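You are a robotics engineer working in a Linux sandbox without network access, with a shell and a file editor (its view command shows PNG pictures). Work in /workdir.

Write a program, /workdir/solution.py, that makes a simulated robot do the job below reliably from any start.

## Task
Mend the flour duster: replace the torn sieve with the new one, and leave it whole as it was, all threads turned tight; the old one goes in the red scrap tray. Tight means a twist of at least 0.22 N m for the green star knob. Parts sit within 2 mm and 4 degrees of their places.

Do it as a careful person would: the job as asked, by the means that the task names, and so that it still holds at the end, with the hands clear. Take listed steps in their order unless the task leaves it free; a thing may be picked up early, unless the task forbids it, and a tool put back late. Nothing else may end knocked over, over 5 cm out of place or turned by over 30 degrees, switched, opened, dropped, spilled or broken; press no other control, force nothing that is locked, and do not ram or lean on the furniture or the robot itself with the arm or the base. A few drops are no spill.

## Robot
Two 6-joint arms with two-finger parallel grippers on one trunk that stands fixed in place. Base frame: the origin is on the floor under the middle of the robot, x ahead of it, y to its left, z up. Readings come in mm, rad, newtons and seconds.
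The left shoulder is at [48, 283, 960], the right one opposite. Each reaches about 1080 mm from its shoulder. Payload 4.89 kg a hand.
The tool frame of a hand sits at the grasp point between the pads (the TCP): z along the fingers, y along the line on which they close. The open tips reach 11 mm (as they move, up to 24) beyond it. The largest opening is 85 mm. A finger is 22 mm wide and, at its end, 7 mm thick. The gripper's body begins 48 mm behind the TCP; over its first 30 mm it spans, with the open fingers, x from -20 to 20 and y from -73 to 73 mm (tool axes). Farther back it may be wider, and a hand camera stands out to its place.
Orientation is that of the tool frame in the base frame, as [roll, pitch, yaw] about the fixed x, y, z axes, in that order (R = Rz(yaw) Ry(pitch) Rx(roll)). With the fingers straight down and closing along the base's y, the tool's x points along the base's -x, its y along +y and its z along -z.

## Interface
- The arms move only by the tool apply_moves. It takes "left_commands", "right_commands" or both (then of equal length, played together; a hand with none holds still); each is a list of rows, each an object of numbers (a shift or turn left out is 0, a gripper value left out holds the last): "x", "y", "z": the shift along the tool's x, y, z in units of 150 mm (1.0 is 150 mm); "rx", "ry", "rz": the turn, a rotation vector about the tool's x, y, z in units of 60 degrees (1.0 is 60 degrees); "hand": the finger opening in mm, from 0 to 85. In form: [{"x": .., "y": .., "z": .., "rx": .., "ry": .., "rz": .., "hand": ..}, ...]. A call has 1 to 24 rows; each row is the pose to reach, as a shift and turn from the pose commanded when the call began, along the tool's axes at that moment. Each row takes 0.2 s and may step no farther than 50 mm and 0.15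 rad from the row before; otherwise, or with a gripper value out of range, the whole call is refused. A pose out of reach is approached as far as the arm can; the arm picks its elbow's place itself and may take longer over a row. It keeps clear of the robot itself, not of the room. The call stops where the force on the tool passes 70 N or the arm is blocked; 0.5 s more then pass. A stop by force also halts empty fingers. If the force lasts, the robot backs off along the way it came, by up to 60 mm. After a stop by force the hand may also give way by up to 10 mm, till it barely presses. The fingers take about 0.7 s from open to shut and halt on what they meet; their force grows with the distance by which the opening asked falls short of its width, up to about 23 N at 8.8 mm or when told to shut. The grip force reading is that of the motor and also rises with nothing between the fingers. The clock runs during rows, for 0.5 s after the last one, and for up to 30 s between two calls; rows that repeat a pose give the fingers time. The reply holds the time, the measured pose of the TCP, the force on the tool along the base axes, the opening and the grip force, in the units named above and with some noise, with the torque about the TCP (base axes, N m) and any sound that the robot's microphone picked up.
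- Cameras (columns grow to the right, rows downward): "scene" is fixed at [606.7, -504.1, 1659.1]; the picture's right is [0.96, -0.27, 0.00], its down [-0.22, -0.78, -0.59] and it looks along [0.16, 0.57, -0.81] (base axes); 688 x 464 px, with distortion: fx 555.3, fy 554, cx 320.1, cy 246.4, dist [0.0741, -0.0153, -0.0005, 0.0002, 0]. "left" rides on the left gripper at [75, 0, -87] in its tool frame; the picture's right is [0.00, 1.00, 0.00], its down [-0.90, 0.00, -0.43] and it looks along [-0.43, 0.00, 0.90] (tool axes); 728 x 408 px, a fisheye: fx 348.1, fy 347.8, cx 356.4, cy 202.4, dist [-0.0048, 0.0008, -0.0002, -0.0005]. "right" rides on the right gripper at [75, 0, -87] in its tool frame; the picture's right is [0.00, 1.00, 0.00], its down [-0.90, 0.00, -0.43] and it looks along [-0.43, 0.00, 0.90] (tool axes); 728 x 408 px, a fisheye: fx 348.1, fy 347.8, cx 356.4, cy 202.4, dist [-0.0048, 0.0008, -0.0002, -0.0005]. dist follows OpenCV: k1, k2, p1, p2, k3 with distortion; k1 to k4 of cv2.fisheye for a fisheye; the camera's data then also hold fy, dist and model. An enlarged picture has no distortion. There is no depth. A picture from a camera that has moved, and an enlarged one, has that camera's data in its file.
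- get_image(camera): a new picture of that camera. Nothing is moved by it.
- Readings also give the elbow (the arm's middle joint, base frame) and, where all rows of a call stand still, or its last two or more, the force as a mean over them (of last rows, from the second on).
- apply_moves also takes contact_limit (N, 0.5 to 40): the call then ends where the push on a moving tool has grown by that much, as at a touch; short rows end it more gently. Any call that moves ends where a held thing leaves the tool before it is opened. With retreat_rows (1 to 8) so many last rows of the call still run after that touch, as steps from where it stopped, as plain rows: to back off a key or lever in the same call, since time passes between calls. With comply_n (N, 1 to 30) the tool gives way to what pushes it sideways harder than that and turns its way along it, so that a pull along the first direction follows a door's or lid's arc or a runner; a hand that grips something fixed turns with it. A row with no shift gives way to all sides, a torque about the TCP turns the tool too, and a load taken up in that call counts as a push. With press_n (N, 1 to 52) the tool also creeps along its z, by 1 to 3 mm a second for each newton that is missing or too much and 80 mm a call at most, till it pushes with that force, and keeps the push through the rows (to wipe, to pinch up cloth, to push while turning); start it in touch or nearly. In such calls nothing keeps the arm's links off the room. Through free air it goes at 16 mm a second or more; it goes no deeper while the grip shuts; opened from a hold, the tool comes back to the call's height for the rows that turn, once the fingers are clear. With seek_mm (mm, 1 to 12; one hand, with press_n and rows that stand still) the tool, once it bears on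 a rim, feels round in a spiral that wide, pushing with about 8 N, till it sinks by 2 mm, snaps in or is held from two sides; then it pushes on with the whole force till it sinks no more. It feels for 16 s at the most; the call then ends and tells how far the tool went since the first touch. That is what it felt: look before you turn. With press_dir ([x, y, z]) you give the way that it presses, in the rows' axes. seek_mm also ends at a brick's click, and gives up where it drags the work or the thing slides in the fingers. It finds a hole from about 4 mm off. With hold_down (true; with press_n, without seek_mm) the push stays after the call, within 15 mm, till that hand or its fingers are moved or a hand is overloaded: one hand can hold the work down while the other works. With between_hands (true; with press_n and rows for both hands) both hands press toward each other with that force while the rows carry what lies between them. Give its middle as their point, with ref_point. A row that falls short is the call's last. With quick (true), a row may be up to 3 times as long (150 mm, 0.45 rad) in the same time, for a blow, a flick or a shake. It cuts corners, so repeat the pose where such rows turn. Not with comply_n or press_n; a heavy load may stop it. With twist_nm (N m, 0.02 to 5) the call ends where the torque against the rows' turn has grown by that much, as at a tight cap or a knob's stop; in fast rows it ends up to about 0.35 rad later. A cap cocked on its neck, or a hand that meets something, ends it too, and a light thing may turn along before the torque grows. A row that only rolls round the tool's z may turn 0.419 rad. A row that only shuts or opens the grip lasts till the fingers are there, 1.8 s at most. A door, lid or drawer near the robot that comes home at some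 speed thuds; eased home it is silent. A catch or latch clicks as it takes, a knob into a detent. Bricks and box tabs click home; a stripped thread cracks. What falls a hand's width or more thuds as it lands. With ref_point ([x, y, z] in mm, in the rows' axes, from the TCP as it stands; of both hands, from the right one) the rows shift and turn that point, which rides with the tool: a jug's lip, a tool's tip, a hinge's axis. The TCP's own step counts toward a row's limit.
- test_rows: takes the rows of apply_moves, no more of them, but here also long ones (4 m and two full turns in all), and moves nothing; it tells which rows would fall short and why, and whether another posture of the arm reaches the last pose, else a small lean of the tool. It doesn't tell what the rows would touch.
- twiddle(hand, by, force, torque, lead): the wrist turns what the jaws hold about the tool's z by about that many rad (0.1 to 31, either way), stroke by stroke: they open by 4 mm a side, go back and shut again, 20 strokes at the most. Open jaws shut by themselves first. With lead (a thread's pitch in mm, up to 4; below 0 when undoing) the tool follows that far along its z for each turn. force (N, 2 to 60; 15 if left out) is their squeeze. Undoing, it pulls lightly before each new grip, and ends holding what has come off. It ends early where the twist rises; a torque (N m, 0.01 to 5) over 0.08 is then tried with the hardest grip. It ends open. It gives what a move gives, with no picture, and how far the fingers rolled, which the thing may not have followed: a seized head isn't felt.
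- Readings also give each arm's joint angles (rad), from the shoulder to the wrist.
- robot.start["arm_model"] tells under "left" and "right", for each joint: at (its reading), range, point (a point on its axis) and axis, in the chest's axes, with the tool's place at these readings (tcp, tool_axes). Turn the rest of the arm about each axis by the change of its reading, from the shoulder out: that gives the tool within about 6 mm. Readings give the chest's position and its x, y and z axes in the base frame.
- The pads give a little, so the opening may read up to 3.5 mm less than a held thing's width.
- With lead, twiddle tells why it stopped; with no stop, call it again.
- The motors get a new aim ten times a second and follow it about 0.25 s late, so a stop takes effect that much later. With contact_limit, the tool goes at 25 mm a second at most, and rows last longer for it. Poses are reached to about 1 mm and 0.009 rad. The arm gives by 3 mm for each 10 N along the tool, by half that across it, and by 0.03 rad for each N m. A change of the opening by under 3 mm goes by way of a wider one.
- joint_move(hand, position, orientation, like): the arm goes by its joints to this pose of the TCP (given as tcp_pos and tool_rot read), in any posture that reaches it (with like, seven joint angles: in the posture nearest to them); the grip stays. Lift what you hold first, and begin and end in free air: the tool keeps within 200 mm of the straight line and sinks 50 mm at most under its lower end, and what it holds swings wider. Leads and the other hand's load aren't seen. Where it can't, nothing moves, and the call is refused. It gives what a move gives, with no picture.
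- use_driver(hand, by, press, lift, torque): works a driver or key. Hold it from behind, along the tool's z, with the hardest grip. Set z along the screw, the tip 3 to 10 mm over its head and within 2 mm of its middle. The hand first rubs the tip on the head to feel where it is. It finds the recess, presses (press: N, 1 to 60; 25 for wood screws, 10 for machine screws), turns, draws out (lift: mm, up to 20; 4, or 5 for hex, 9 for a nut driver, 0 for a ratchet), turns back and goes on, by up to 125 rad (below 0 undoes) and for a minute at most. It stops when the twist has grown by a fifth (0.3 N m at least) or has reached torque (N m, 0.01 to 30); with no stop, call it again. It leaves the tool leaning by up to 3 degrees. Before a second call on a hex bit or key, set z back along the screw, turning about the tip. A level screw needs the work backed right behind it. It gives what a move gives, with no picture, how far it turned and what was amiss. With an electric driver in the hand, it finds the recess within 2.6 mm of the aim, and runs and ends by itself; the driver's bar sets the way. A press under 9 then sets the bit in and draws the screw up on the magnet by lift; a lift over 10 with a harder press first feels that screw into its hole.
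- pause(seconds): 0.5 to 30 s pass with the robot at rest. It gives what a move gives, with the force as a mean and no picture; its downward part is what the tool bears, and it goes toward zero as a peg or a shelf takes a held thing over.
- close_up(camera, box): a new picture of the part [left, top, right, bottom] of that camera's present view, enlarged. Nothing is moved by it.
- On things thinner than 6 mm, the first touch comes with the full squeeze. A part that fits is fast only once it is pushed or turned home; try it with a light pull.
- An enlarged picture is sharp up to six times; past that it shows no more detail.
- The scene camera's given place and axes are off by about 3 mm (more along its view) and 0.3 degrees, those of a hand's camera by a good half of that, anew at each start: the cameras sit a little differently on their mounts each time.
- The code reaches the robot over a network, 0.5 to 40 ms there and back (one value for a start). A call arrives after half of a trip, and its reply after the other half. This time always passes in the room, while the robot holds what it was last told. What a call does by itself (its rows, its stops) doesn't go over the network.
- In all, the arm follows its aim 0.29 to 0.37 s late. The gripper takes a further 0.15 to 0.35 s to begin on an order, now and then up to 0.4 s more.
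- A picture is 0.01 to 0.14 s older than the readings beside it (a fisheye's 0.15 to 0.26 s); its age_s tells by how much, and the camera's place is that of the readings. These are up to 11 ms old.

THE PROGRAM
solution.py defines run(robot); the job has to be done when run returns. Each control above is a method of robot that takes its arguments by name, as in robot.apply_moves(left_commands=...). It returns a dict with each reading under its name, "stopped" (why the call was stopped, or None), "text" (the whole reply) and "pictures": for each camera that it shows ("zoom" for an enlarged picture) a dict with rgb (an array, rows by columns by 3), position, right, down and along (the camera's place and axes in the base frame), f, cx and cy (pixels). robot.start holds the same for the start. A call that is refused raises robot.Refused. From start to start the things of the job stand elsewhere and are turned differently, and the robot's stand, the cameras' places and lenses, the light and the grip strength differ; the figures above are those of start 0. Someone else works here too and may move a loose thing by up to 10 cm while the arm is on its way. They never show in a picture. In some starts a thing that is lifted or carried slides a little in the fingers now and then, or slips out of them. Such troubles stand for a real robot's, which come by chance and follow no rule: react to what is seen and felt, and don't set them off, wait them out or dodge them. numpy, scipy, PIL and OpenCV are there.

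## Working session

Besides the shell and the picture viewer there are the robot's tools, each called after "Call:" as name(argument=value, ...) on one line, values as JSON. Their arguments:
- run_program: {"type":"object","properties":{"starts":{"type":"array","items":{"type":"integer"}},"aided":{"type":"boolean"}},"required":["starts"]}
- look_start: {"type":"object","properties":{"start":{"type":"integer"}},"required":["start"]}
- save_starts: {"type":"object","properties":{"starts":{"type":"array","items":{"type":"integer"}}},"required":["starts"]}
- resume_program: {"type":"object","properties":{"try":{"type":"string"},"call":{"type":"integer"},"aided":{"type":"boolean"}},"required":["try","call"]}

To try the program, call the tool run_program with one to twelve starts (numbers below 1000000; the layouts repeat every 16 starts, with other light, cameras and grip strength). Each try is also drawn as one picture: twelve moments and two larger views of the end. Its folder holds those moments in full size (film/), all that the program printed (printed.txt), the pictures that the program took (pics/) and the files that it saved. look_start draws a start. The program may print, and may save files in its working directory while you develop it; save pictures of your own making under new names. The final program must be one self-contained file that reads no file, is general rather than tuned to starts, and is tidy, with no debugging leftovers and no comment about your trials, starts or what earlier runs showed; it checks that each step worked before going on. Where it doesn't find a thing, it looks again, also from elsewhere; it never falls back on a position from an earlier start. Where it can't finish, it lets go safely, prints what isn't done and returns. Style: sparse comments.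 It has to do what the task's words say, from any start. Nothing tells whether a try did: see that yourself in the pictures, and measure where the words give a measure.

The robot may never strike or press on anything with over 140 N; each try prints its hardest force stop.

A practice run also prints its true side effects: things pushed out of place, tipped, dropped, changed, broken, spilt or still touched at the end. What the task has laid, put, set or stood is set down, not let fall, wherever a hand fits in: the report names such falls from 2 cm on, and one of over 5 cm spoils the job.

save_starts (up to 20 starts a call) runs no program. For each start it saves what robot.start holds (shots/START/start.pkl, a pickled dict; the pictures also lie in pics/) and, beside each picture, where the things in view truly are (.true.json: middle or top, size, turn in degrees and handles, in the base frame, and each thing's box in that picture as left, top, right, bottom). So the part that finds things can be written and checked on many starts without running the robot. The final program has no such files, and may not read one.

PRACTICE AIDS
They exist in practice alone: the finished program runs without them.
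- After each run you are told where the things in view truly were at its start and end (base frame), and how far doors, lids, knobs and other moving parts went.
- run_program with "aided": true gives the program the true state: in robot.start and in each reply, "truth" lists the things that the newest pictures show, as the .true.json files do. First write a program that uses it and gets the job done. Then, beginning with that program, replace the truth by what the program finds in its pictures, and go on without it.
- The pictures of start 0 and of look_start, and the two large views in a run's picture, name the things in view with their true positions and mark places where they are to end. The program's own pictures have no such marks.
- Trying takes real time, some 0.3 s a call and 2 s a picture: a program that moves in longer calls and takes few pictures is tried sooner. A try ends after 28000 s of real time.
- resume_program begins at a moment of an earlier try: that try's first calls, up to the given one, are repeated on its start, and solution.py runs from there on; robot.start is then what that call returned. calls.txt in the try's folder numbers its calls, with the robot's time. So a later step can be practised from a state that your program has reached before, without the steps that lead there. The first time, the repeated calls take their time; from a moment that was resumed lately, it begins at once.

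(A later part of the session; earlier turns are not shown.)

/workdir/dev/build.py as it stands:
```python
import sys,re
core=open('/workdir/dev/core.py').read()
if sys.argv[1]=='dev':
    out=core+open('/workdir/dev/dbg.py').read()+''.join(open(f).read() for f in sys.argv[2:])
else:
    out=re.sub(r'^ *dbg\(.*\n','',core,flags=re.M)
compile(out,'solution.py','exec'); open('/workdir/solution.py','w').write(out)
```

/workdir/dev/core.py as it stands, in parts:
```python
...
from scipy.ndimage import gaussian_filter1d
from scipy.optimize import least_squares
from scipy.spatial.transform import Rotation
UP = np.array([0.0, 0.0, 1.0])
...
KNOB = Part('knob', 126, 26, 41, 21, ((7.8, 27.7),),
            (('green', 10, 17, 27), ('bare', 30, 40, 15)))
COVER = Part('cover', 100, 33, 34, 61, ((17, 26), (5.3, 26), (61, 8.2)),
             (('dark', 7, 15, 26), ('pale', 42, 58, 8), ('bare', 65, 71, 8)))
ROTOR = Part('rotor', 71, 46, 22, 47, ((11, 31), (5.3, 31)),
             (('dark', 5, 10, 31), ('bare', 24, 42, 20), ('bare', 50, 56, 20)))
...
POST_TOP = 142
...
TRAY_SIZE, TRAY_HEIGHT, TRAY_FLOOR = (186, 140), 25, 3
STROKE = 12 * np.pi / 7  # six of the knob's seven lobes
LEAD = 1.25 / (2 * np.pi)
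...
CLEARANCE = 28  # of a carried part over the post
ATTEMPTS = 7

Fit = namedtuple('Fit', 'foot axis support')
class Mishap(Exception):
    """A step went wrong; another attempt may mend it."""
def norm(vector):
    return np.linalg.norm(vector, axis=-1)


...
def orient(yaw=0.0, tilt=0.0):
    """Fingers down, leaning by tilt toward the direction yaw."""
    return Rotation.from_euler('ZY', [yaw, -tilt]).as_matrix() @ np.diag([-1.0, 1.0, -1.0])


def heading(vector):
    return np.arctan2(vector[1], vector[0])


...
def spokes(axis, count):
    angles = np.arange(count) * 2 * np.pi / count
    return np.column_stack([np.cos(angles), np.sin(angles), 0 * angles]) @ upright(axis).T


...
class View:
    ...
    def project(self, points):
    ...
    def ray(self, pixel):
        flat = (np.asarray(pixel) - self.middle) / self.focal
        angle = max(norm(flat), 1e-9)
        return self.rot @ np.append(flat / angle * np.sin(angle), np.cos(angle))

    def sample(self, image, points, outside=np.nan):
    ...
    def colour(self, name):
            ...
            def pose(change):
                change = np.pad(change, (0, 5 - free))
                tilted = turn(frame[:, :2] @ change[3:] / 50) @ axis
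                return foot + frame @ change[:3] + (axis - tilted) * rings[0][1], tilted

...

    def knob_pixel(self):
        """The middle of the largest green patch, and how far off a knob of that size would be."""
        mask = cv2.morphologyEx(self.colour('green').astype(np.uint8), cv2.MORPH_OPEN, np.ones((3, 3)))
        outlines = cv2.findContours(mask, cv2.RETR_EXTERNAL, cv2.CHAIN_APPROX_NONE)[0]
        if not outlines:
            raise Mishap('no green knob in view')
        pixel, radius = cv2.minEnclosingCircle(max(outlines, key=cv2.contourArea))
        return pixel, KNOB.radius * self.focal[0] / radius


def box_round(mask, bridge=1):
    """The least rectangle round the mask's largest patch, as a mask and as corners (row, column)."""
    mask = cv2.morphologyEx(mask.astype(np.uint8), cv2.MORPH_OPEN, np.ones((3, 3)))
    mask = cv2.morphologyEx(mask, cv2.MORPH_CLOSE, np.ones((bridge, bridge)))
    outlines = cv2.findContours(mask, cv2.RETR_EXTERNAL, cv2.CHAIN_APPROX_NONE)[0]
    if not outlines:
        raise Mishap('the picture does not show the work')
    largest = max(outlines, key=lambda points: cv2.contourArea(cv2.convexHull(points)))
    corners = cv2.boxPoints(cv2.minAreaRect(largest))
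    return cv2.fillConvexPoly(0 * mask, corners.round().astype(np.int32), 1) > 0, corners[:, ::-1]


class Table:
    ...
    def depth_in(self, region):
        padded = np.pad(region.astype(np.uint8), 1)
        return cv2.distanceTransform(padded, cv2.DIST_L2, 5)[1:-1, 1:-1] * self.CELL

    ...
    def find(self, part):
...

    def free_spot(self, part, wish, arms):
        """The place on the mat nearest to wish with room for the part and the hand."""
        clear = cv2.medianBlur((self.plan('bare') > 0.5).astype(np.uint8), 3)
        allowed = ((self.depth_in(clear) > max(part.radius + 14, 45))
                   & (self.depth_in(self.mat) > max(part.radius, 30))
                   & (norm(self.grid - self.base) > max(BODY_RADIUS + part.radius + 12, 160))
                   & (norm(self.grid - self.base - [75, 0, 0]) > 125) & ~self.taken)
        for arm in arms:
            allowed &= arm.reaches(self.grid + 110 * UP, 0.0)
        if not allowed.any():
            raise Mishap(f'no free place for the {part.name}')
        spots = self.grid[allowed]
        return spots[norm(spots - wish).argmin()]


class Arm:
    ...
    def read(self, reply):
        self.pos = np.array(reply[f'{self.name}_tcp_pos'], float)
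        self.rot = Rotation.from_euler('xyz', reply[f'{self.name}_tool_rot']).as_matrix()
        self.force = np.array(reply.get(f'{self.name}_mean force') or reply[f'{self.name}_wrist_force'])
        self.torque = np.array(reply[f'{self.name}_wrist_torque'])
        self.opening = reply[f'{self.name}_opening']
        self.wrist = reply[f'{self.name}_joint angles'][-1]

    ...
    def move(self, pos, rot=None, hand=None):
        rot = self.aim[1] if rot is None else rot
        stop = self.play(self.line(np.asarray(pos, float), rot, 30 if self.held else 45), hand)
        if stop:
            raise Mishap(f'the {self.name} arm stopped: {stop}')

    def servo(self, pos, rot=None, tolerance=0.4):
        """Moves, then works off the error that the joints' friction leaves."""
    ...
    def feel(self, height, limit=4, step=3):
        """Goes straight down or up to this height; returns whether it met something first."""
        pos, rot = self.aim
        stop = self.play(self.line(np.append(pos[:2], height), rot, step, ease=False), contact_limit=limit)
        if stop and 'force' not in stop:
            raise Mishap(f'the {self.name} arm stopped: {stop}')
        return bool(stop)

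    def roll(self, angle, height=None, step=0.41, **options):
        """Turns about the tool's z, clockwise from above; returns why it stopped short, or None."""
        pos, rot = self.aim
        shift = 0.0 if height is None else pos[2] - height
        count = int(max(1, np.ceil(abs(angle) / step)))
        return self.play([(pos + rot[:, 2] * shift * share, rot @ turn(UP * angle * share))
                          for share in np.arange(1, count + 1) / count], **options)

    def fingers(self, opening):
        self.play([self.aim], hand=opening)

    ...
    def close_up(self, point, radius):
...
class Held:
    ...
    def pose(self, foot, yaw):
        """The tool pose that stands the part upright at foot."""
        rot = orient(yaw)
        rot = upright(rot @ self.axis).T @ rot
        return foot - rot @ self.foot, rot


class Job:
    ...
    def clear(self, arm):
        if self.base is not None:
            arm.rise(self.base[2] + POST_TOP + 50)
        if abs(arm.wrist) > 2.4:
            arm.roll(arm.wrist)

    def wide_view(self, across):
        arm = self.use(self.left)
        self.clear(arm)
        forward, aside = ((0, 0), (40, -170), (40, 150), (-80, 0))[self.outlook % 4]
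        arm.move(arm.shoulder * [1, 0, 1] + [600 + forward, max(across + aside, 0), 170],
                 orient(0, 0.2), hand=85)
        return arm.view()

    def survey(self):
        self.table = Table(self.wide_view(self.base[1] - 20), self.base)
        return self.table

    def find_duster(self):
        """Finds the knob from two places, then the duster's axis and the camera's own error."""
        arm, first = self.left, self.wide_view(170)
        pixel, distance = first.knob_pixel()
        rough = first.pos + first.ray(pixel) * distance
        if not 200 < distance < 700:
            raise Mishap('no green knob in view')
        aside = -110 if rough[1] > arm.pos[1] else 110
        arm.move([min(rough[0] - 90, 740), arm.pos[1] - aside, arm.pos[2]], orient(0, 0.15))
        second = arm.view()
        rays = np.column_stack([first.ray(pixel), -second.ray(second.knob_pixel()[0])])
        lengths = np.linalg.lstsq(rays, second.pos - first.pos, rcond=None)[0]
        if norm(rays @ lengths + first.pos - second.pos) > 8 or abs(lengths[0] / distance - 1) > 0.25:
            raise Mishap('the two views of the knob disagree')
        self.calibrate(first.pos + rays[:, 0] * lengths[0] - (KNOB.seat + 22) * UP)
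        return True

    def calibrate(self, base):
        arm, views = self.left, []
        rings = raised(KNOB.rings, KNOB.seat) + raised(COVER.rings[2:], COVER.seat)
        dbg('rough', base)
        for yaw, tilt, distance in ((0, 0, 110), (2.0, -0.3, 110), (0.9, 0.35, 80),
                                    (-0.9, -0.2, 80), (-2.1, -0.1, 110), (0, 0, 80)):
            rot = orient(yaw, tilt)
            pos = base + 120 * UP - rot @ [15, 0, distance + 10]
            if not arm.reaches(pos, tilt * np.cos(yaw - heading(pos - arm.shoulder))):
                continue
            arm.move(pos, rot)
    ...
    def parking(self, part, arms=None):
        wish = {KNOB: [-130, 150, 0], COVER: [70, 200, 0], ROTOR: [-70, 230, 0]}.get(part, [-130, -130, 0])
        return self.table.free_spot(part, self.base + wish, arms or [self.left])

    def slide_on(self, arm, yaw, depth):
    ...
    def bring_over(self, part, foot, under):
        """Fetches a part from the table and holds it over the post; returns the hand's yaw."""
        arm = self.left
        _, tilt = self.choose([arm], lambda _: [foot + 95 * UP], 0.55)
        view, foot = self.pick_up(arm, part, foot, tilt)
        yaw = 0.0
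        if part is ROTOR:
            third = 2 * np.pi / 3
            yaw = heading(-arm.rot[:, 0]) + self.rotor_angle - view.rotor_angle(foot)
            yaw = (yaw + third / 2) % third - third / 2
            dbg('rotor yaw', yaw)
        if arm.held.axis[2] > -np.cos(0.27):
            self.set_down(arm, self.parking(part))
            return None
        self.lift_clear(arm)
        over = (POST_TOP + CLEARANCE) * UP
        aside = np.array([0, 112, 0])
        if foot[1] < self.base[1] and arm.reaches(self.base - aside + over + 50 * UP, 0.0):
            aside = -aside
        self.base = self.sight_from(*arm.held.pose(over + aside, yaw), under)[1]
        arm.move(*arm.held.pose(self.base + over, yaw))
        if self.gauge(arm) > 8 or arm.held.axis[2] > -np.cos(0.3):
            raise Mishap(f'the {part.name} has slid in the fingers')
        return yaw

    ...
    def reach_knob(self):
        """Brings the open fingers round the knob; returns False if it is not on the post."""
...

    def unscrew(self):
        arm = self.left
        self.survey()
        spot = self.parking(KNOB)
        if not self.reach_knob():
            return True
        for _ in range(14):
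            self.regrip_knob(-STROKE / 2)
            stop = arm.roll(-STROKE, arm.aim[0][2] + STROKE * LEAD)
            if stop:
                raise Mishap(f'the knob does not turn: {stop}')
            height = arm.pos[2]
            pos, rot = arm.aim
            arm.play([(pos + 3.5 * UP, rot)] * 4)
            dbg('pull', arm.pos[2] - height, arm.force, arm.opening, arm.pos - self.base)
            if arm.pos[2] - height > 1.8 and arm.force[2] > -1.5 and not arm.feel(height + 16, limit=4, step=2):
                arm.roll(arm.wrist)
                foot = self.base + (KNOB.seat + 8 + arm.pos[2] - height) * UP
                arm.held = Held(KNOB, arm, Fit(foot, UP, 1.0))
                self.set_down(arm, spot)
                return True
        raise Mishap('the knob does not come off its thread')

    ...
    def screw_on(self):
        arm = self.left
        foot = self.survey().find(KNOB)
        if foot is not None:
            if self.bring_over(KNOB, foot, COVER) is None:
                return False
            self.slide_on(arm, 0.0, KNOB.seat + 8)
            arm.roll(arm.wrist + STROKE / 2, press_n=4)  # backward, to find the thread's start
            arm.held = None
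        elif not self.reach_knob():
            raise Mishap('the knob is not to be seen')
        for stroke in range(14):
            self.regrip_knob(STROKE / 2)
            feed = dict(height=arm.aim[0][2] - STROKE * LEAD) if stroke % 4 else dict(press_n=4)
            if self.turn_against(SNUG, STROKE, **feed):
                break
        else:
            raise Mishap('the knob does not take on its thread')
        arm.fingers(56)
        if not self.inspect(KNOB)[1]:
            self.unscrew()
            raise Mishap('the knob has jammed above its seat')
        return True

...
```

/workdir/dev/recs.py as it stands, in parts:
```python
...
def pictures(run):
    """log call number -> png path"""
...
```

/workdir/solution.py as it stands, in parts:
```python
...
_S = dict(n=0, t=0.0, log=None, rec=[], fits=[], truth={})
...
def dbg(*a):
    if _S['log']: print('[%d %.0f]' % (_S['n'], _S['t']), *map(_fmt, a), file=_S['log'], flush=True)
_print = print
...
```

View /tmp/m.png

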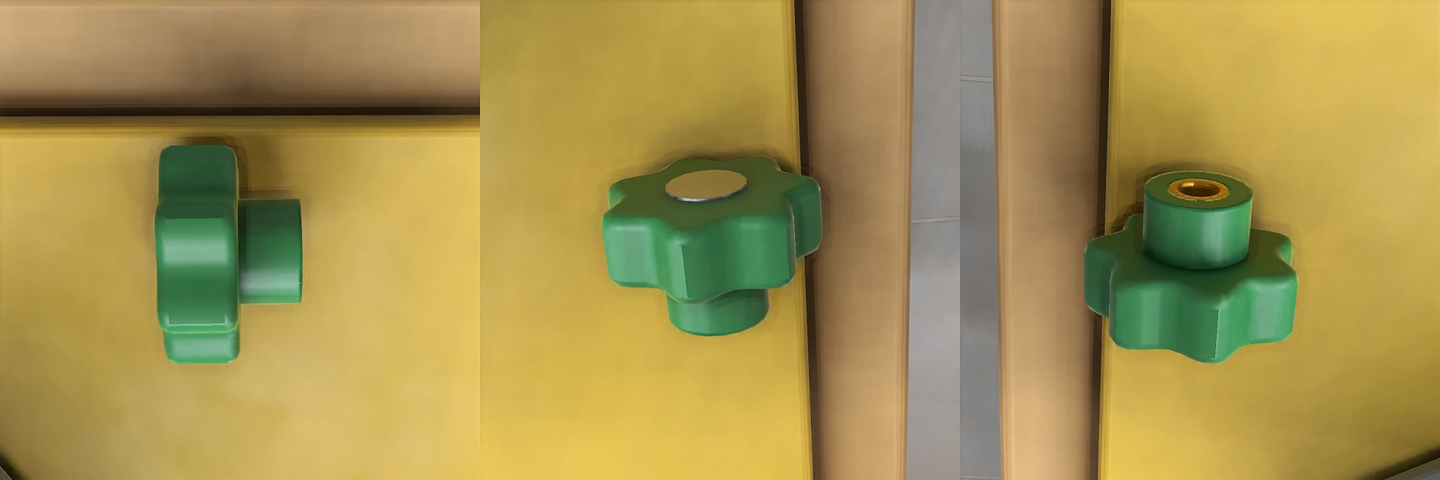

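```bash
cd /workdir && python - <<'E'
p='/workdir/dev/core.py'; s=open(p).read()
def rep(a,b,n=1):
    global s
    assert s.count(a)==n,(s.count(a),a)
    s=s.replace(a,b)
def block(a,b,new):
    global s
    i=s.index(a); j=s.index(b,i) if b else len(s)
    s=s[:i]+new+s[j:]
rep("from scipy.optimize import least_squares","from scipy.optimize import least_squares, minimize")
rep("""        angle = max(norm(flat), 1e-9)
        return self.rot @ np.append(flat / angle * np.sin(angle), np.cos(angle))
""","""        off = max(norm(flat), 1e-9)
        angle = np.arctan(off) if self.dist is None else off
        return self.rot @ np.append(flat / off * np.sin(angle), np.cos(angle))
""")
rep("STROKE = 12 *","STAR = 19.7  # the middle of the knob's star above its foot\nSTROKE = 12 *")
block("    def knob_pixel(self):","def box_round(",'''    def knob_sight(self):
        """The ray to the largest green patch, and how far off a knob of that size would be."""
        mask = cv2.morphologyEx(self.colour('green').astype(np.uint8), cv2.MORPH_OPEN, np.ones((3, 3)))
        outlines = cv2.findContours(mask, cv2.RETR_EXTERNAL, cv2.CHAIN_APPROX_NONE)[0]
        if outlines:
            pixel, radius = cv2.minEnclosingCircle(max(outlines, key=cv2.contourArea))
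            distance = KNOB.radius * self.focal[0] / radius
            if 100 < distance < 750:
                return self.ray(pixel), distance
        raise Mishap('no green knob in view')


def triangulate_knob(first, second):
    (one, distance), (other, _) = first.knob_sight(), second.knob_sight()
    rays = np.column_stack([one, -other])
    lengths = np.linalg.lstsq(rays, second.pos - first.pos, rcond=None)[0]
    if norm(rays @ lengths + first.pos - second.pos) > 10 or abs(lengths[0] / distance - 1) > 0.3:
        raise Mishap('the two views of the knob disagree')
    return first.pos + one * lengths[0]


def knob_pose(views):
    """The star's middle and the axis at which a drawing of the knob best covers the green."""
    scale = 110 / views[0].rgb.shape[1]
    greens = [cv2.resize(view.colour('green'), None, fx=scale, fy=scale, interpolation=cv2.INTER_AREA)
              for view in views]

    def mismatch(pose):
        middle, axis = pose[:3], pose[3:] / norm(pose[3:])
        out, total = spokes(axis, 16), 0.0
        for view, green in zip(views, greens):
            drawing = np.zeros(green.shape, np.uint8)
            metal = (7.8, [7.8], 0) if (view.pos - middle) @ axis > 0 else (5, [-STAR], 0)
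            for radius, levels, shade in ((10, [-STAR, 0], 1), (19.4, [-7.7, 7.7], 1), metal):
                points = np.concatenate([middle + level * axis + radius * out for level in levels])
                corners = (16 * (scale * view.project(points) - 0.5)).astype(np.int32)
                cv2.fillConvexPoly(drawing, cv2.convexHull(corners), shade, shift=4)
            total += np.abs(drawing - green).sum() / green.sum()
        return total / len(views)

    def refine(pose, rounds):
        simplex = pose + np.vstack([np.zeros(6), 2.5 * np.eye(6)])
        return minimize(mismatch, pose, method='Nelder-Mead',
                        options={'initial_simplex': simplex, 'maxfev': rounds})

    middle = triangulate_knob(*views)
    axes = [UP, -UP, *spokes(UP, 10), *(0.7 * (spokes(UP, 10) + UP))]
    tries = sorted((refine(np.append(middle, 20 * axis), 70) for axis in axes), key=lambda t: t.fun)
    best = min((refine(one.x, 300) for one in tries[:4]), key=lambda t: t.fun)
    dbg('knob pose', best.x[:3], best.x[3:] / norm(best.x[3:]), best.fun, [round(t.fun, 2) for t in tries[:6]])
    if best.fun > 0.35:
        raise Mishap('the knob is partly hidden')
    return best.x[:3], best.x[3:] / norm(best.x[3:])


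''')
block("    def find_duster(self):","    def calibrate(",'''    def spot_knob(self, across):
        """Roughly where the knob is, from two views of the whole table."""
        arm, first = self.left, self.wide_view(across)
        rough = first.pos + np.multiply(*first.knob_sight())
        aside = 110 if rough[1] > arm.pos[1] else -110
        arm.move([min(rough[0] - 90, 740), arm.pos[1] + aside, arm.pos[2]], orient(0, 0.15))
        return triangulate_knob(first, arm.view())

    def find_duster(self):
        self.calibrate(self.spot_knob(170) - (KNOB.seat + 22) * UP)
        return True

''')
rep("""    def calibrate(self, base):
""","""    def calibrate(self, base):
        \"\"\"Finds the duster's axis and the left camera's own error from views all round.\"\"\"
""")
rep("    def unscrew(self):",'''    def stand_knob(self):
        """Finds the knob wherever it has fallen and stands it up on the mat; returns its foot."""
        arm, laid = self.left, None
        spot = self.survey().free_spot(KNOB, self.base + PARKING[KNOB], [arm], 85)
        middle = self.spot_knob(self.base[1])
        for _ in range(7):
            views = []
            for yaw in (-0.8, 0.8) if self.outlook % 2 else (0.5, -1.1):
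                rot = orient(heading(middle - arm.shoulder) + yaw, 0.25)
                rise = max(self.base[2] + POST_TOP + 60 - middle[2], 110)
                arm.move(middle + rot[:, 2] * rise / rot[2, 2], rot, hand=85)
                views.append(arm.close_up(middle, 75))
            middle, axis = knob_pose(views)
            if axis[2] > 0.95 and middle[2] < self.base[2] + 30 and norm(middle - self.base) > 150:
                return middle - STAR * UP
            self.turn_knob(middle, axis, spot, laid is not None and norm(middle - laid) < 40)
            middle = laid = spot + STAR * UP
        raise Mishap('the knob does not stay upright')

    def turn_knob(self, middle, axis, spot, roomy):
        """Lays the knob down at spot, turned toward upright as far as the hand can lean."""
        arm = self.left
        yaw, before, after = heading(axis), 0.0, 0.62
        if abs(axis[2]) > 0.85:
            yaw, after = heading(self.base - middle), 0.0
            if axis[2] < 0 and roomy:
                yaw = heading(middle - arm.shoulder) + 2.5 * np.sign(middle[1] - self.base[1])
                before, after = -0.75, 0.62
        top = self.base[2] + POST_TOP + 60
        arm.move(np.append(middle[:2], top), orient(), hand=60)
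        wrist = (arm.wrist + yaw + np.pi) % (2 * np.pi) - np.pi
        arm.roll(arm.wrist - np.clip(wrist, -2.95, 2.95))
        yaw = heading(-arm.aim[1][:, 0])
        rot = orient(yaw, before)
        tip = middle - (11 if axis[2] > -0.85 else 4.5) * UP
        pos = tip - rot @ [-11 if before else 0, 0, 21]
        arm.servo(pos + 42 * UP, rot, tolerance=1.0)
        if arm.feel(pos[2], step=4) and arm.pos[2] > pos[2] + 5:
            raise Mishap('the fingers met something beside the knob')
        arm.fingers(0)
        dbg('turn knob', yaw, before, after, arm.pos - pos, arm.opening, arm.force)
        if abs(arm.opening - KNOB.width) > 3.5:
            raise Mishap('the fingers missed the knob')
        offset = arm.rot.T @ (middle - arm.pos)
        height = top if norm((middle - spot)[:2]) > 40 else arm.pos[2] + 70
        arm.rise(height)
        arm.move(arm.aim[0], orient(yaw))
        arm.roll(arm.wrist)
        rot = orient(heading(spot - arm.shoulder), after)
        pos = spot + STAR * UP - rot @ offset
        arm.move(np.append(pos[:2], height), rot)
        arm.move(pos + 35 * UP)
        touched = arm.feel(pos[2] + 8, step=5) or arm.feel(pos[2] - 25, step=2)
        dbg('laid', touched, arm.pos - pos, arm.force, arm.opening)
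        arm.fingers(60)
        arm.move(arm.aim[0] - 35 * rot[:, 2])
        self.clear(arm)

    def unscrew(self):''')
rep("""        if not self.reach_knob():
            return True
""","""        if not self.reach_knob():
            return self.stand_knob() is not None
""")
rep("""        foot = self.survey().find(KNOB)
        if foot is not None:
            if self.bring_over""","""        foot = None if self.outlook else self.survey().find(KNOB)
        if foot is None and not self.reach_knob():
            foot = self.stand_knob()
        if foot is not None:
            if self.bring_over""")
rep("""        elif not self.reach_knob():
            raise Mishap('the knob is not to be seen')
""","")
rep("""        wish = {KNOB: [-130, 150, 0], COVER: [70, 200, 0], ROTOR: [-70, 230, 0]}.get(part, [-130, -130, 0])
        return self.table.free_spot(part, self.base + wish, arms or [self.left])
""","""        wish = self.base + PARKING.get(part, [-130, -130, 0])
        return self.table.free_spot(part, wish, arms or [self.left], max(part.radius + 14, 50))
""")
rep("ATTEMPTS = 7\n","PARKING = {KNOB: (-60, 160, 0), COVER: (70, 200, 0), ROTOR: (-70, 260, 0)}  # from the duster\nATTEMPTS = 7\n")
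rep("def free_spot(self, part, wish, arms):","def free_spot(self, part, wish, arms, room):")
rep("(self.depth_in(clear) > max(part.radius + 14, 45))","(self.depth_in(clear) > room)")
rep("(self.depth_in(self.mat) > max(part.radius, 30))","(self.depth_in(self.mat) > room - 14)")
rep("aside = np.array([0, 112, 0])","aside = np.array([0, 150, 0])")
open(p,'w').write(s)
E
python dev/build.py dev; cat > /tmp/t7.py <<'E'
import sys,re,pickle,time; sys.path[:0]=['/workdir','/workdir/dev']
import solution as S, numpy as np, cv2, recs
from solution import *
S._S['log']=sys.stdout
run='runs/022_start18'; r,p=recs.pictures(run); ns=sorted(p)[-3:]; S._print(ns,[p[n] for n in ns])
V=[recs.view(S,run,n) for n in ns]
for a,b in ((0,1),(0,2),(1,2)):
    t=time.time(); knob_pose([V[a],V[b]]); S._print(time.time()-t)
E
python /tmp/t7.py
```

```text
[21, 24, 27] ['runs/022_start18/pics/355_zoom.png', 'runs/022_start18/pics/359_zoom.png', 'runs/022_start18/pics/362_zoom.png']
[0 0] knob pose [651.65 255.06 770.37] [-0.03 -1.   -0.04] 0.276 [np.float64(0.28), np.float64(0.3), np.float64(0.3), np.float64(0.31), np.float64(0.34), np.float64(0.34)]
1.126995325088501
[0 0] knob pose [652.72 253.04 772.27] [ 0.03 -0.99  0.12] 0.202 [np.float64(0.21), np.float64(0.22), np.float64(0.25), np.float64(0.25), np.float64(0.26), np.float64(0.27)]
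1.1111233234405518
[0 0] knob pose [652.07 256.6  772.07] [ 0.11 -0.94 -0.34] 0.354 [np.float64(0.37), np.float64(0.37), np.float64(0.39), np.float64(0.4), np.float64(0.44), np.float64(0.46)]Traceback (most recent call last):
  File "/tmp/t7.py", line 8, in <module>
    t=time.time(); knob_pose([V[a],V[b]]); S._print(time.time()-t)
                   ~~~~~~~~~^^^^^^^^^^^^^
  File "/workdir/solution.py", line 301, in knob_pose
    raise Mishap('the knob is partly hidden')
solution.Mishap: the knob is partly hidden
```

```bash
cd /workdir && wc -l dev/core.py && sed -n 1,420p dev/core.py
```

```text
1121 dev/core.py
"""Mends the flour duster: strips it, scraps the torn sieve and builds it up with the new one.

Lengths are in mm and angles in rad. A part's place is the middle of its underside, its "foot".
"""
from collections import namedtuple

import cv2
import numpy as np
from scipy.ndimage import gaussian_filter1d
from scipy.optimize import least_squares, minimize
from scipy.spatial.transform import Rotation

UP = np.array([0.0, 0.0, 1.0])

# seat: foot above the mat when built in; grip: TCP above the foot; width: where it is gripped;
# rings: round edges as (radius, height); marks: bands as (colour, inner, outer radius, height).
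Part = namedtuple('Part', 'name seat grip width radius rings marks')
SIEVE_RINGS = ((11, 18), (5.3, 18), (55, 12), (48.5, 12))
KNOB = Part('knob', 126, 26, 41, 21, ((7.8, 27.7),),
            (('green', 10, 17, 27), ('bare', 30, 40, 15)))
COVER = Part('cover', 100, 33, 34, 61, ((17, 26), (5.3, 26), (61, 8.2)),
             (('dark', 7, 15, 26), ('pale', 42, 58, 8), ('bare', 65, 71, 8)))
ROTOR = Part('rotor', 71, 46, 22, 47, ((11, 31), (5.3, 31)),
             (('dark', 5, 10, 31), ('bare', 24, 42, 20), ('bare', 50, 56, 20)))
TORN = Part('torn sieve', 68, 30, 22, 55, SIEVE_RINGS,
            (('slate', 49, 54, 12), ('tan', 18, 42, 3), ('not bare', 6, 10, 18)))
NEW = Part('new sieve', 68, 30, 22, 55, SIEVE_RINGS,
           (('blue', 49, 54, 12), ('not blue', 18, 42, 3), ('blue', 6, 10, 18)))

# First and last hue, least and most saturation.
COLOURS = {'green': (45, 92, 40, 255), 'blue': (98, 125, 90, 255), 'slate': (92, 125, 20, 105),
           'pale': (0, 179, 0, 75), 'red': (-12, 6, 70, 255), 'tan': (7, 40, 18, 255),
           'bare': (10, 36, 62, 255)}

POST_TOP = 142
POST_RINGS = ((3.05, POST_TOP), (59.5, 106), (56.8, 106))
BODY_RADIUS = 105
MAT_THICKNESS = 10
TRAY_SIZE, TRAY_HEIGHT, TRAY_FLOOR = (186, 140), 25, 3
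STAR = 19.7  # the middle of the knob's star above its foot
STROKE = 12 * np.pi / 7  # six of the knob's seven lobes
LEAD = 1.25 / (2 * np.pi)
SNUG, TIGHT = 0.13, 0.33  # N m
CLEARANCE = 28  # of a carried part over the post
PARKING = {KNOB: (-60, 160, 0), COVER: (70, 200, 0), ROTOR: (-70, 260, 0)}  # from the duster
ATTEMPTS = 7

Fit = namedtuple('Fit', 'foot axis support')


class Mishap(Exception):
    """A step went wrong; another attempt may mend it."""


def norm(vector):
    return np.linalg.norm(vector, axis=-1)


def turn(rotvec):
    return Rotation.from_rotvec(rotvec).as_matrix()


def rotvec(matrix):
    return Rotation.from_matrix(matrix).as_rotvec()


def orient(yaw=0.0, tilt=0.0):
    """Fingers down, leaning by tilt toward the direction yaw."""
    return Rotation.from_euler('ZY', [yaw, -tilt]).as_matrix() @ np.diag([-1.0, 1.0, -1.0])


def heading(vector):
    return np.arctan2(vector[1], vector[0])


def upright(axis):
    """The least rotation that brings UP onto axis."""
    return Rotation.align_vectors([axis], [UP])[0].as_matrix()


def spokes(axis, count):
    angles = np.arange(count) * 2 * np.pi / count
    return np.column_stack([np.cos(angles), np.sin(angles), 0 * angles]) @ upright(axis).T


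def raised(rings, height):
    return tuple((radius, level + height) for radius, level in rings)


class View:
    """A hand camera's picture, with the pose of the hand that took it."""

    def __init__(self, picture, arm):
        self.rgb = np.asarray(picture['rgb'], np.uint8)
        self.tone = np.sqrt(self.rgb.astype(np.float32) + 10)
        self.focal = np.array([picture['f'], picture.get('fy', picture['f'])])
        self.middle = np.array([picture['cx'], picture['cy']])
        self.dist = picture['dist'] if picture.get('model') == 'fisheye' else None
        axes = np.column_stack([picture['right'], picture['down'], picture['along']])
        self.given = np.array(picture['position'], float), turn(rotvec(axes))
        self.tcp, self.tool, self.opening = arm.pos, arm.rot, arm.opening
        self.screens = []
        self.correct(arm.camera_fix)

    def correct(self, fix):
        position, axes = self.given
        self.pos, self.rot = position + axes @ fix[:3], axes @ turn(fix[3:] / 1000)

    def project(self, points):
        local = (points - self.pos) @ self.rot
        if self.dist is None:
            return local[..., :2] / np.maximum(local[..., 2:], 1e-3) * self.focal + self.middle
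        radius = np.maximum(norm(local[..., :2]), 1e-9)
        angle = np.arctan2(radius, local[..., 2])
        angle = angle * (1 + sum(k * angle ** (2 * i + 2) for i, k in enumerate(self.dist)))
        return local[..., :2] * (angle / radius)[..., None] * self.focal + self.middle

    def ray(self, pixel):
        flat = (np.asarray(pixel) - self.middle) / self.focal
        off = max(norm(flat), 1e-9)
        angle = np.arctan(off) if self.dist is None else off
        return self.rot @ np.append(flat / off * np.sin(angle), np.cos(angle))

    def sample(self, image, points, outside=np.nan):
        pixels = self.project(points).astype(np.float32)
        return cv2.remap(image, pixels[..., 0], pixels[..., 1], cv2.INTER_LINEAR,
                         borderValue=(outside,) * 3)

    def visible(self, points):
        """Whether points are in the picture and not behind the fingers or a screening disc."""
        pixels = self.project(points)
        seen = ((pixels > 2) & (pixels < np.array(self.rgb.shape[1::-1]) - 3)).all(-1)
        eye, sight = (self.pos - self.tcp) @ self.tool, (points - self.pos) @ self.tool
        wide = (self.opening / 85) ** 3
        tip = 26 - 11 * wide
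        for face, first in ((20, 28), (13, 0), (0, 0), (-13, 0)):
            share = (face - eye[0]) / np.minimum(sight[..., 0], -1e-6)
            aside = np.abs(eye[1] + share * sight[..., 1]) - self.opening / 2
            back = tip - eye[2] - share * sight[..., 2]
            outside = 13 + 0.45 * back + 3 * np.maximum(back - 46 + 22 * wide, 0)
            finger = (back > first) & (aside > -0.5 - 3 * wide) & (aside < outside)
            seen &= ~((share < 1) & (finger | (back > tip + 46)))
        for centre, radius in self.screens:
            share = (centre[2] - self.pos[2]) / (points[..., 2] - self.pos[2])
            crossing = self.pos + share[..., None] * (points - self.pos)
            seen &= ~((share < 1) & (norm(crossing - centre) < radius))
        return seen

    def colour(self, name):
        if name.startswith('not '):
            return 1 - self.colour(name[4:])
        hue, saturation, value = np.moveaxis(cv2.cvtColor(self.rgb, cv2.COLOR_RGB2HSV).astype(int), -1, 0)
        light = np.percentile(value, 75)
        mask = (value < 0.62 * light) & (saturation * value < 42 * light)
        if name != 'dark':
            first, last, dull, vivid = COLOURS[name]
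            mask = (((hue - first) % 180 <= last - first) & (saturation >= dull)
                    & (saturation <= vivid) & ~(mask & (name in ('bare', 'pale'))))
        return mask.astype(np.float32)

    def edges(self, centre, axis, radius, window):
        """Rays (camera axes) to the sharpest edge on each spoke of a ring; also the spokes seen."""
        out = spokes(axis, 72)
        out = out[self.visible(centre + radius * out)]
        if not len(out):
            return np.zeros((0, 3)), 0
        step = norm(centre - self.pos) / self.focal[0] / 2
        count = int(window / step) + 7
        radii = radius + step * np.arange(-count, count + 1)
        tones = self.sample(self.tone, centre + out[:, None] * radii[:, None])
        slope = np.nan_to_num(norm(gaussian_filter1d(tones, 2.5, axis=1, order=1)))[:, 5:-5]
        peak = np.clip(slope.argmax(1), 1, slope.shape[1] - 2)
        before, at, after = (slope[np.arange(len(out)), peak + i] for i in (-1, 0, 1))
        good = (at > 0.04) & (at >= before) & (at >= after)
        shift = 0.5 * (before - after) / np.minimum(before - 2 * at + after, -1e-9)
        points = centre + out * (radii[peak + 5] + step * shift)[:, None]
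        return (points[good] - self.pos) @ self.rot, len(out)

    def misses(self, rays, centre, axis, radius):
        rays = rays @ self.rot.T
        points = self.pos + rays * ((centre - self.pos) @ axis / (rays @ axis))[:, None]
        return norm(points - centre) - radius

    def search(self, rings, foot, axis, span, depth):
        """The foot near the given one at which the rings show the most contrast."""
        sight = foot + axis * rings[0][1] - self.pos
        steps = np.arange(-span, span + 0.1, 1.0)
        shifts = np.stack(np.meshgrid(steps, steps, [0.0]), -1).reshape(-1, 3) @ upright(axis).T
        feet = np.concatenate([foot + shifts + sight / abs(sight @ axis) * far
                               for far in np.arange(-depth, depth + 0.1, 3.0)])
        tone = cv2.GaussianBlur(self.tone, (0, 0), 0.4 * self.focal[0] / norm(sight))
        score = np.zeros(len(feet))
        for radius, height in rings:
            out = spokes(axis, 36)
            out = out[self.visible(foot + axis * height + radius * out)]
            if len(out):
                inner, outer = (self.sample(tone, feet[:, None] + axis * height + out * (radius + gap))
                                for gap in (-0.9, 0.9))
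                score += np.minimum(np.nan_to_num(norm(outer - inner)), 2.0).sum(1)
        return feet[score.argmax()]

    def fit(self, rings, foot, axis=UP, span=6, depth=0, lean=False):
        """Fits rings on a common axis: sideways, in height if depth is given, in tilt if lean."""
        foot = self.search(rings, foot, axis, span, depth)
        free = 5 if lean else 3 if depth else 2
        for window in (4.0, 2.5, 1.5, 0.9) if lean else (1.5, 0.9):
            edges = [self.edges(foot + axis * height, axis, radius, window)[0]
                     for radius, height in rings]
            frame = upright(axis)

            def pose(change):
                change = np.pad(change, (0, 5 - free))
                tilted = turn(frame[:, :2] @ change[3:] / 50) @ axis
                return foot + frame @ change[:3] + (axis - tilted) * rings[0][1], tilted

            def misses(change):
                place, tilted = pose(change)
                return np.concatenate([0.05 * change] + [
                    self.misses(rays, place + tilted * height, tilted, radius)
                    for rays, (radius, height) in zip(edges, rings)])

            foot, axis = pose(least_squares(misses, np.zeros(free), loss='cauchy',
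                                            f_scale=window / 5).x)
        hits = spokes_seen = 0
        for radius, height in rings:
            rays, count = self.edges(foot + axis * height, axis, radius, 1.3)
            hits += np.sum(np.abs(self.misses(rays, foot + axis * height, axis, radius)) < 0.5)
            spokes_seen += count
        return Fit(foot, axis, hits / max(spokes_seen, 24 * len(rings)))

    def measure(self, part, foot, axis=UP, span=6):
        """Fits a part that should be near foot, in height and tilt too if need be."""
        fit = self.fit(part.rings, foot, axis, span)
        if fit.support < 0.65:
            free = self.fit(part.rings, foot, axis, span + 4, depth=9, lean=part.radius > 50)
            if free.support > fit.support + 0.15:
                return free
        return fit

    def rotor_angle(self, foot):
        """The direction of one of the rotor's three arms, from the edges of their top faces."""
        out = spokes(UP, 360)
        points = foot + 20.5 * UP + out[:, None] * np.arange(18.0, 44.0)[:, None]
        aside = np.cross(UP, out)[:, None]
        strips = [self.sample(self.tone, points + gap * aside) for gap in (-4.5, -2.2, 2.2, 4.5)]
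        left, inner, right = np.minimum(np.nan_to_num(norm(np.diff(strips, axis=0))), 2.0)
        score = ((left + right - 2 * inner) * self.visible(points)).mean(1).reshape(3, -1).sum(0)
        return np.radians(gaussian_filter1d(score, 1.5, mode='wrap').argmax())

    def knob_sight(self):
        """The ray to the largest green patch, and how far off a knob of that size would be."""
        mask = cv2.morphologyEx(self.colour('green').astype(np.uint8), cv2.MORPH_OPEN, np.ones((3, 3)))
        outlines = cv2.findContours(mask, cv2.RETR_EXTERNAL, cv2.CHAIN_APPROX_NONE)[0]
        if outlines:
            pixel, radius = cv2.minEnclosingCircle(max(outlines, key=cv2.contourArea))
            distance = KNOB.radius * self.focal[0] / radius
            if 100 < distance < 750:
                return self.ray(pixel), distance
        raise Mishap('no green knob in view')


def triangulate_knob(first, second):
    (one, distance), (other, _) = first.knob_sight(), second.knob_sight()
    rays = np.column_stack([one, -other])
    lengths = np.linalg.lstsq(rays, second.pos - first.pos, rcond=None)[0]
    if norm(rays @ lengths + first.pos - second.pos) > 10 or abs(lengths[0] / distance - 1) > 0.3:
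        raise Mishap('the two views of the knob disagree')
    return first.pos + one * lengths[0]


def knob_pose(views):
    """The star's middle and the axis at which a drawing of the knob best covers the green."""
    scale = 110 / views[0].rgb.shape[1]
    greens = [cv2.resize(view.colour('green'), None, fx=scale, fy=scale, interpolation=cv2.INTER_AREA)
              for view in views]

    def mismatch(pose):
        middle, axis = pose[:3], pose[3:] / norm(pose[3:])
        out, total = spokes(axis, 16), 0.0
        for view, green in zip(views, greens):
            drawing = np.zeros(green.shape, np.uint8)
            metal = (7.8, [7.8], 0) if (view.pos - middle) @ axis > 0 else (5, [-STAR], 0)
            for radius, levels, shade in ((10, [-STAR, 0], 1), (19.4, [-7.7, 7.7], 1), metal):
                points = np.concatenate([middle + level * axis + radius * out for level in levels])
                corners = (16 * (scale * view.project(points) - 0.5)).astype(np.int32)
                cv2.fillConvexPoly(drawing, cv2.convexHull(corners), shade, shift=4)
            total += np.abs(drawing - green).sum() / green.sum()
        return total / len(views)

    def refine(pose, rounds):
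        simplex = pose + np.vstack([np.zeros(6), 2.5 * np.eye(6)])
        return minimize(mismatch, pose, method='Nelder-Mead',
                        options={'initial_simplex': simplex, 'maxfev': rounds})

    middle = triangulate_knob(*views)
    axes = [UP, -UP, *spokes(UP, 10), *(0.7 * (spokes(UP, 10) + UP))]
    tries = sorted((refine(np.append(middle, 20 * axis), 70) for axis in axes), key=lambda t: t.fun)
    best = min((refine(one.x, 300) for one in tries[:4]), key=lambda t: t.fun)
    dbg('knob pose', best.x[:3], best.x[3:] / norm(best.x[3:]), best.fun, [round(t.fun, 2) for t in tries[:6]])
    if best.fun > 0.35:
        raise Mishap('the knob is partly hidden')
    return best.x[:3], best.x[3:] / norm(best.x[3:])


def box_round(mask, bridge=1):
    """The least rectangle round the mask's largest patch, as a mask and as corners (row, column)."""
    mask = cv2.morphologyEx(mask.astype(np.uint8), cv2.MORPH_OPEN, np.ones((3, 3)))
    mask = cv2.morphologyEx(mask, cv2.MORPH_CLOSE, np.ones((bridge, bridge)))
    outlines = cv2.findContours(mask, cv2.RETR_EXTERNAL, cv2.CHAIN_APPROX_NONE)[0]
    if not outlines:
        raise Mishap('the picture does not show the work')
    largest = max(outlines, key=lambda points: cv2.contourArea(cv2.convexHull(points)))
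    corners = cv2.boxPoints(cv2.minAreaRect(largest))
    return cv2.fillConvexPoly(0 * mask, corners.round().astype(np.int32), 1) > 0, corners[:, ::-1]


class Table:
    """A survey picture, laid out as a plan of the table round the duster."""
    CELL = 2.0

    def __init__(self, view, base):
        self.view, self.base = view, base
        view.screens = [(base + height * UP, radius) for height, radius in
                        ((20, 92), (45, 72), (65, 62), (85, 62), (108, 64), (130, 20), (152, 24))]
        xs, ys = np.arange(-340, 300, self.CELL), np.arange(-580, 480, self.CELL)
        self.grid = base + np.stack(np.meshgrid(xs, ys, [0.0], indexing='ij'), -1)[:, :, 0]
        self.seen = {}
        self.taken = np.zeros(self.grid.shape[:2], bool)
        hue = cv2.cvtColor(view.sample(view.rgb, self.grid, 0), cv2.COLOR_RGB2HSV)[..., 0].astype(int)
        bare = self.plan('bare') > 0.5
        yellow = np.percentile(hue[bare & (norm(self.grid - base) < 190)], 60)
        self.mat, corners = box_round(bare & (np.abs(hue - yellow) <= 3))
        dbg('mat', yellow, (corners * self.CELL + self.grid[0, 0, :2]).round().tolist())

    def visible(self, height):
        if height not in self.seen:
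            self.seen[height] = self.view.visible(self.grid + height * UP).astype(np.float32)
        return self.seen[height]

    def plan(self, colour, height=0):
        return self.view.sample(self.view.colour(colour), self.grid + height * UP, 0.0) * self.visible(height)

    def depth_in(self, region):
        padded = np.pad(region.astype(np.uint8), 1)
        return cv2.distanceTransform(padded, cv2.DIST_L2, 5)[1:-1, 1:-1] * self.CELL

    def share(self, colour, inner, outer, height):
        """For each cell, the share of the visible band round it that has this colour."""
        steps = np.arange(-(outer // self.CELL), outer // self.CELL + 1) * self.CELL
        radius = np.hypot(*np.meshgrid(steps, steps))
        band = ((radius >= inner) & (radius <= outer)).astype(np.float32)
        return (cv2.filter2D(self.plan(colour, height), -1, band)
                / np.maximum(cv2.filter2D(self.visible(height), -1, band), 0.7 * band.sum()))

    def find(self, part):
        score = np.prod([self.share(*mark) for mark in part.marks], axis=0)
        score *= cv2.dilate(self.mat.astype(np.uint8), np.ones((111, 111)))
        score *= norm(self.grid - self.base) > BODY_RADIUS
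        cell = np.unravel_index(score.argmax(), score.shape)
        dbg('find', part.name, self.grid[cell], score[cell])
        if score[cell] < 0.4:
            return None
        foot, sight = self.grid[cell], self.grid[cell] - self.view.pos
        return foot if self.mat[cell] else foot - MAT_THICKNESS * sight / sight[2]

    def tray(self):
        """The middle of the tray's floor and the direction of its long side."""
        bottom, top = (box_round(self.plan('red', height) > 0.5, 15)[0] for height in (0, TRAY_HEIGHT))
        corners = box_round(bottom & top)[1] * self.CELL + self.grid[0, 0, :2]
        sides = np.array(sorted(np.diff(corners[:3], axis=0), key=norm, reverse=True))
        dbg('tray', corners.mean(0), norm(sides))
        if np.abs(norm(sides) - TRAY_SIZE).max() > 12:
            raise Mishap('the tray is not wholly in view')
        return (np.append(corners.mean(0), self.base[2] + TRAY_FLOOR),
                np.append(sides[0] / norm(sides[0]), 0.0))

    def free_spot(self, part, wish, arms, room):
        """The place on the mat nearest to wish with room for the part and the hand."""
        clear = cv2.medianBlur((self.plan('bare') > 0.5).astype(np.uint8), 3)
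        allowed = ((self.depth_in(clear) > room)
                   & (self.depth_in(self.mat) > room - 14)
                   & (norm(self.grid - self.base) > max(BODY_RADIUS + part.radius + 12, 160))
                   & (norm(self.grid - self.base - [75, 0, 0]) > 125) & ~self.taken)
        for arm in arms:
            allowed &= arm.reaches(self.grid + 110 * UP, 0.0)
        if not allowed.any():
            raise Mishap(f'no free place for the {part.name}')
        spots = self.grid[allowed]
        return spots[norm(spots - wish).argmin()]


class Arm:
    """One arm with its camera. It keeps the commanded pose (aim), to which rows are relative."""

    def __init__(self, robot, name):
        self.robot, self.name = robot, name
        self.side = 1 if name == 'left' else -1
        self.read(robot.start)
        self.aim = self.pos, self.rot
        self.shoulder = np.array(robot.start['chest position']) + [60, 420 * self.side, 0]
        self.camera_fix = np.zeros(6)
        self.first_view = View(robot.start['pictures'][name], self)
        self.held = None

    def read(self, reply):
        self.pos = np.array(reply[f'{self.name}_tcp_pos'], float)
        self.rot = Rotation.from_euler('xyz', reply[f'{self.name}_tool_rot']).as_matrix()
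        self.force = np.array(reply.get(f'{self.name}_mean force') or reply[f'{self.name}_wrist_force'])
        self.torque = np.array(reply[f'{self.name}_wrist_torque'])
        self.opening = reply[f'{self.name}_opening']
        self.wrist = reply[f'{self.name}_joint angles'][-1]

    def reaches(self, points, tilt):
        """Whether the TCP gets to points with the fingers leaning outward by tilt."""
        offset = points - self.shoulder
        rise = offset[..., 2] + 242 * np.cos(tilt) - 100 * np.sin(tilt)
        out = np.sqrt(np.maximum(817 ** 2 - rise ** 2, 0)) + 100 * np.cos(tilt) + 242 * np.sin(tilt)
        return norm(offset[..., :2]) < np.hypot(out, 133) - 14

    def play(self, poses, hand=None, **options):
```

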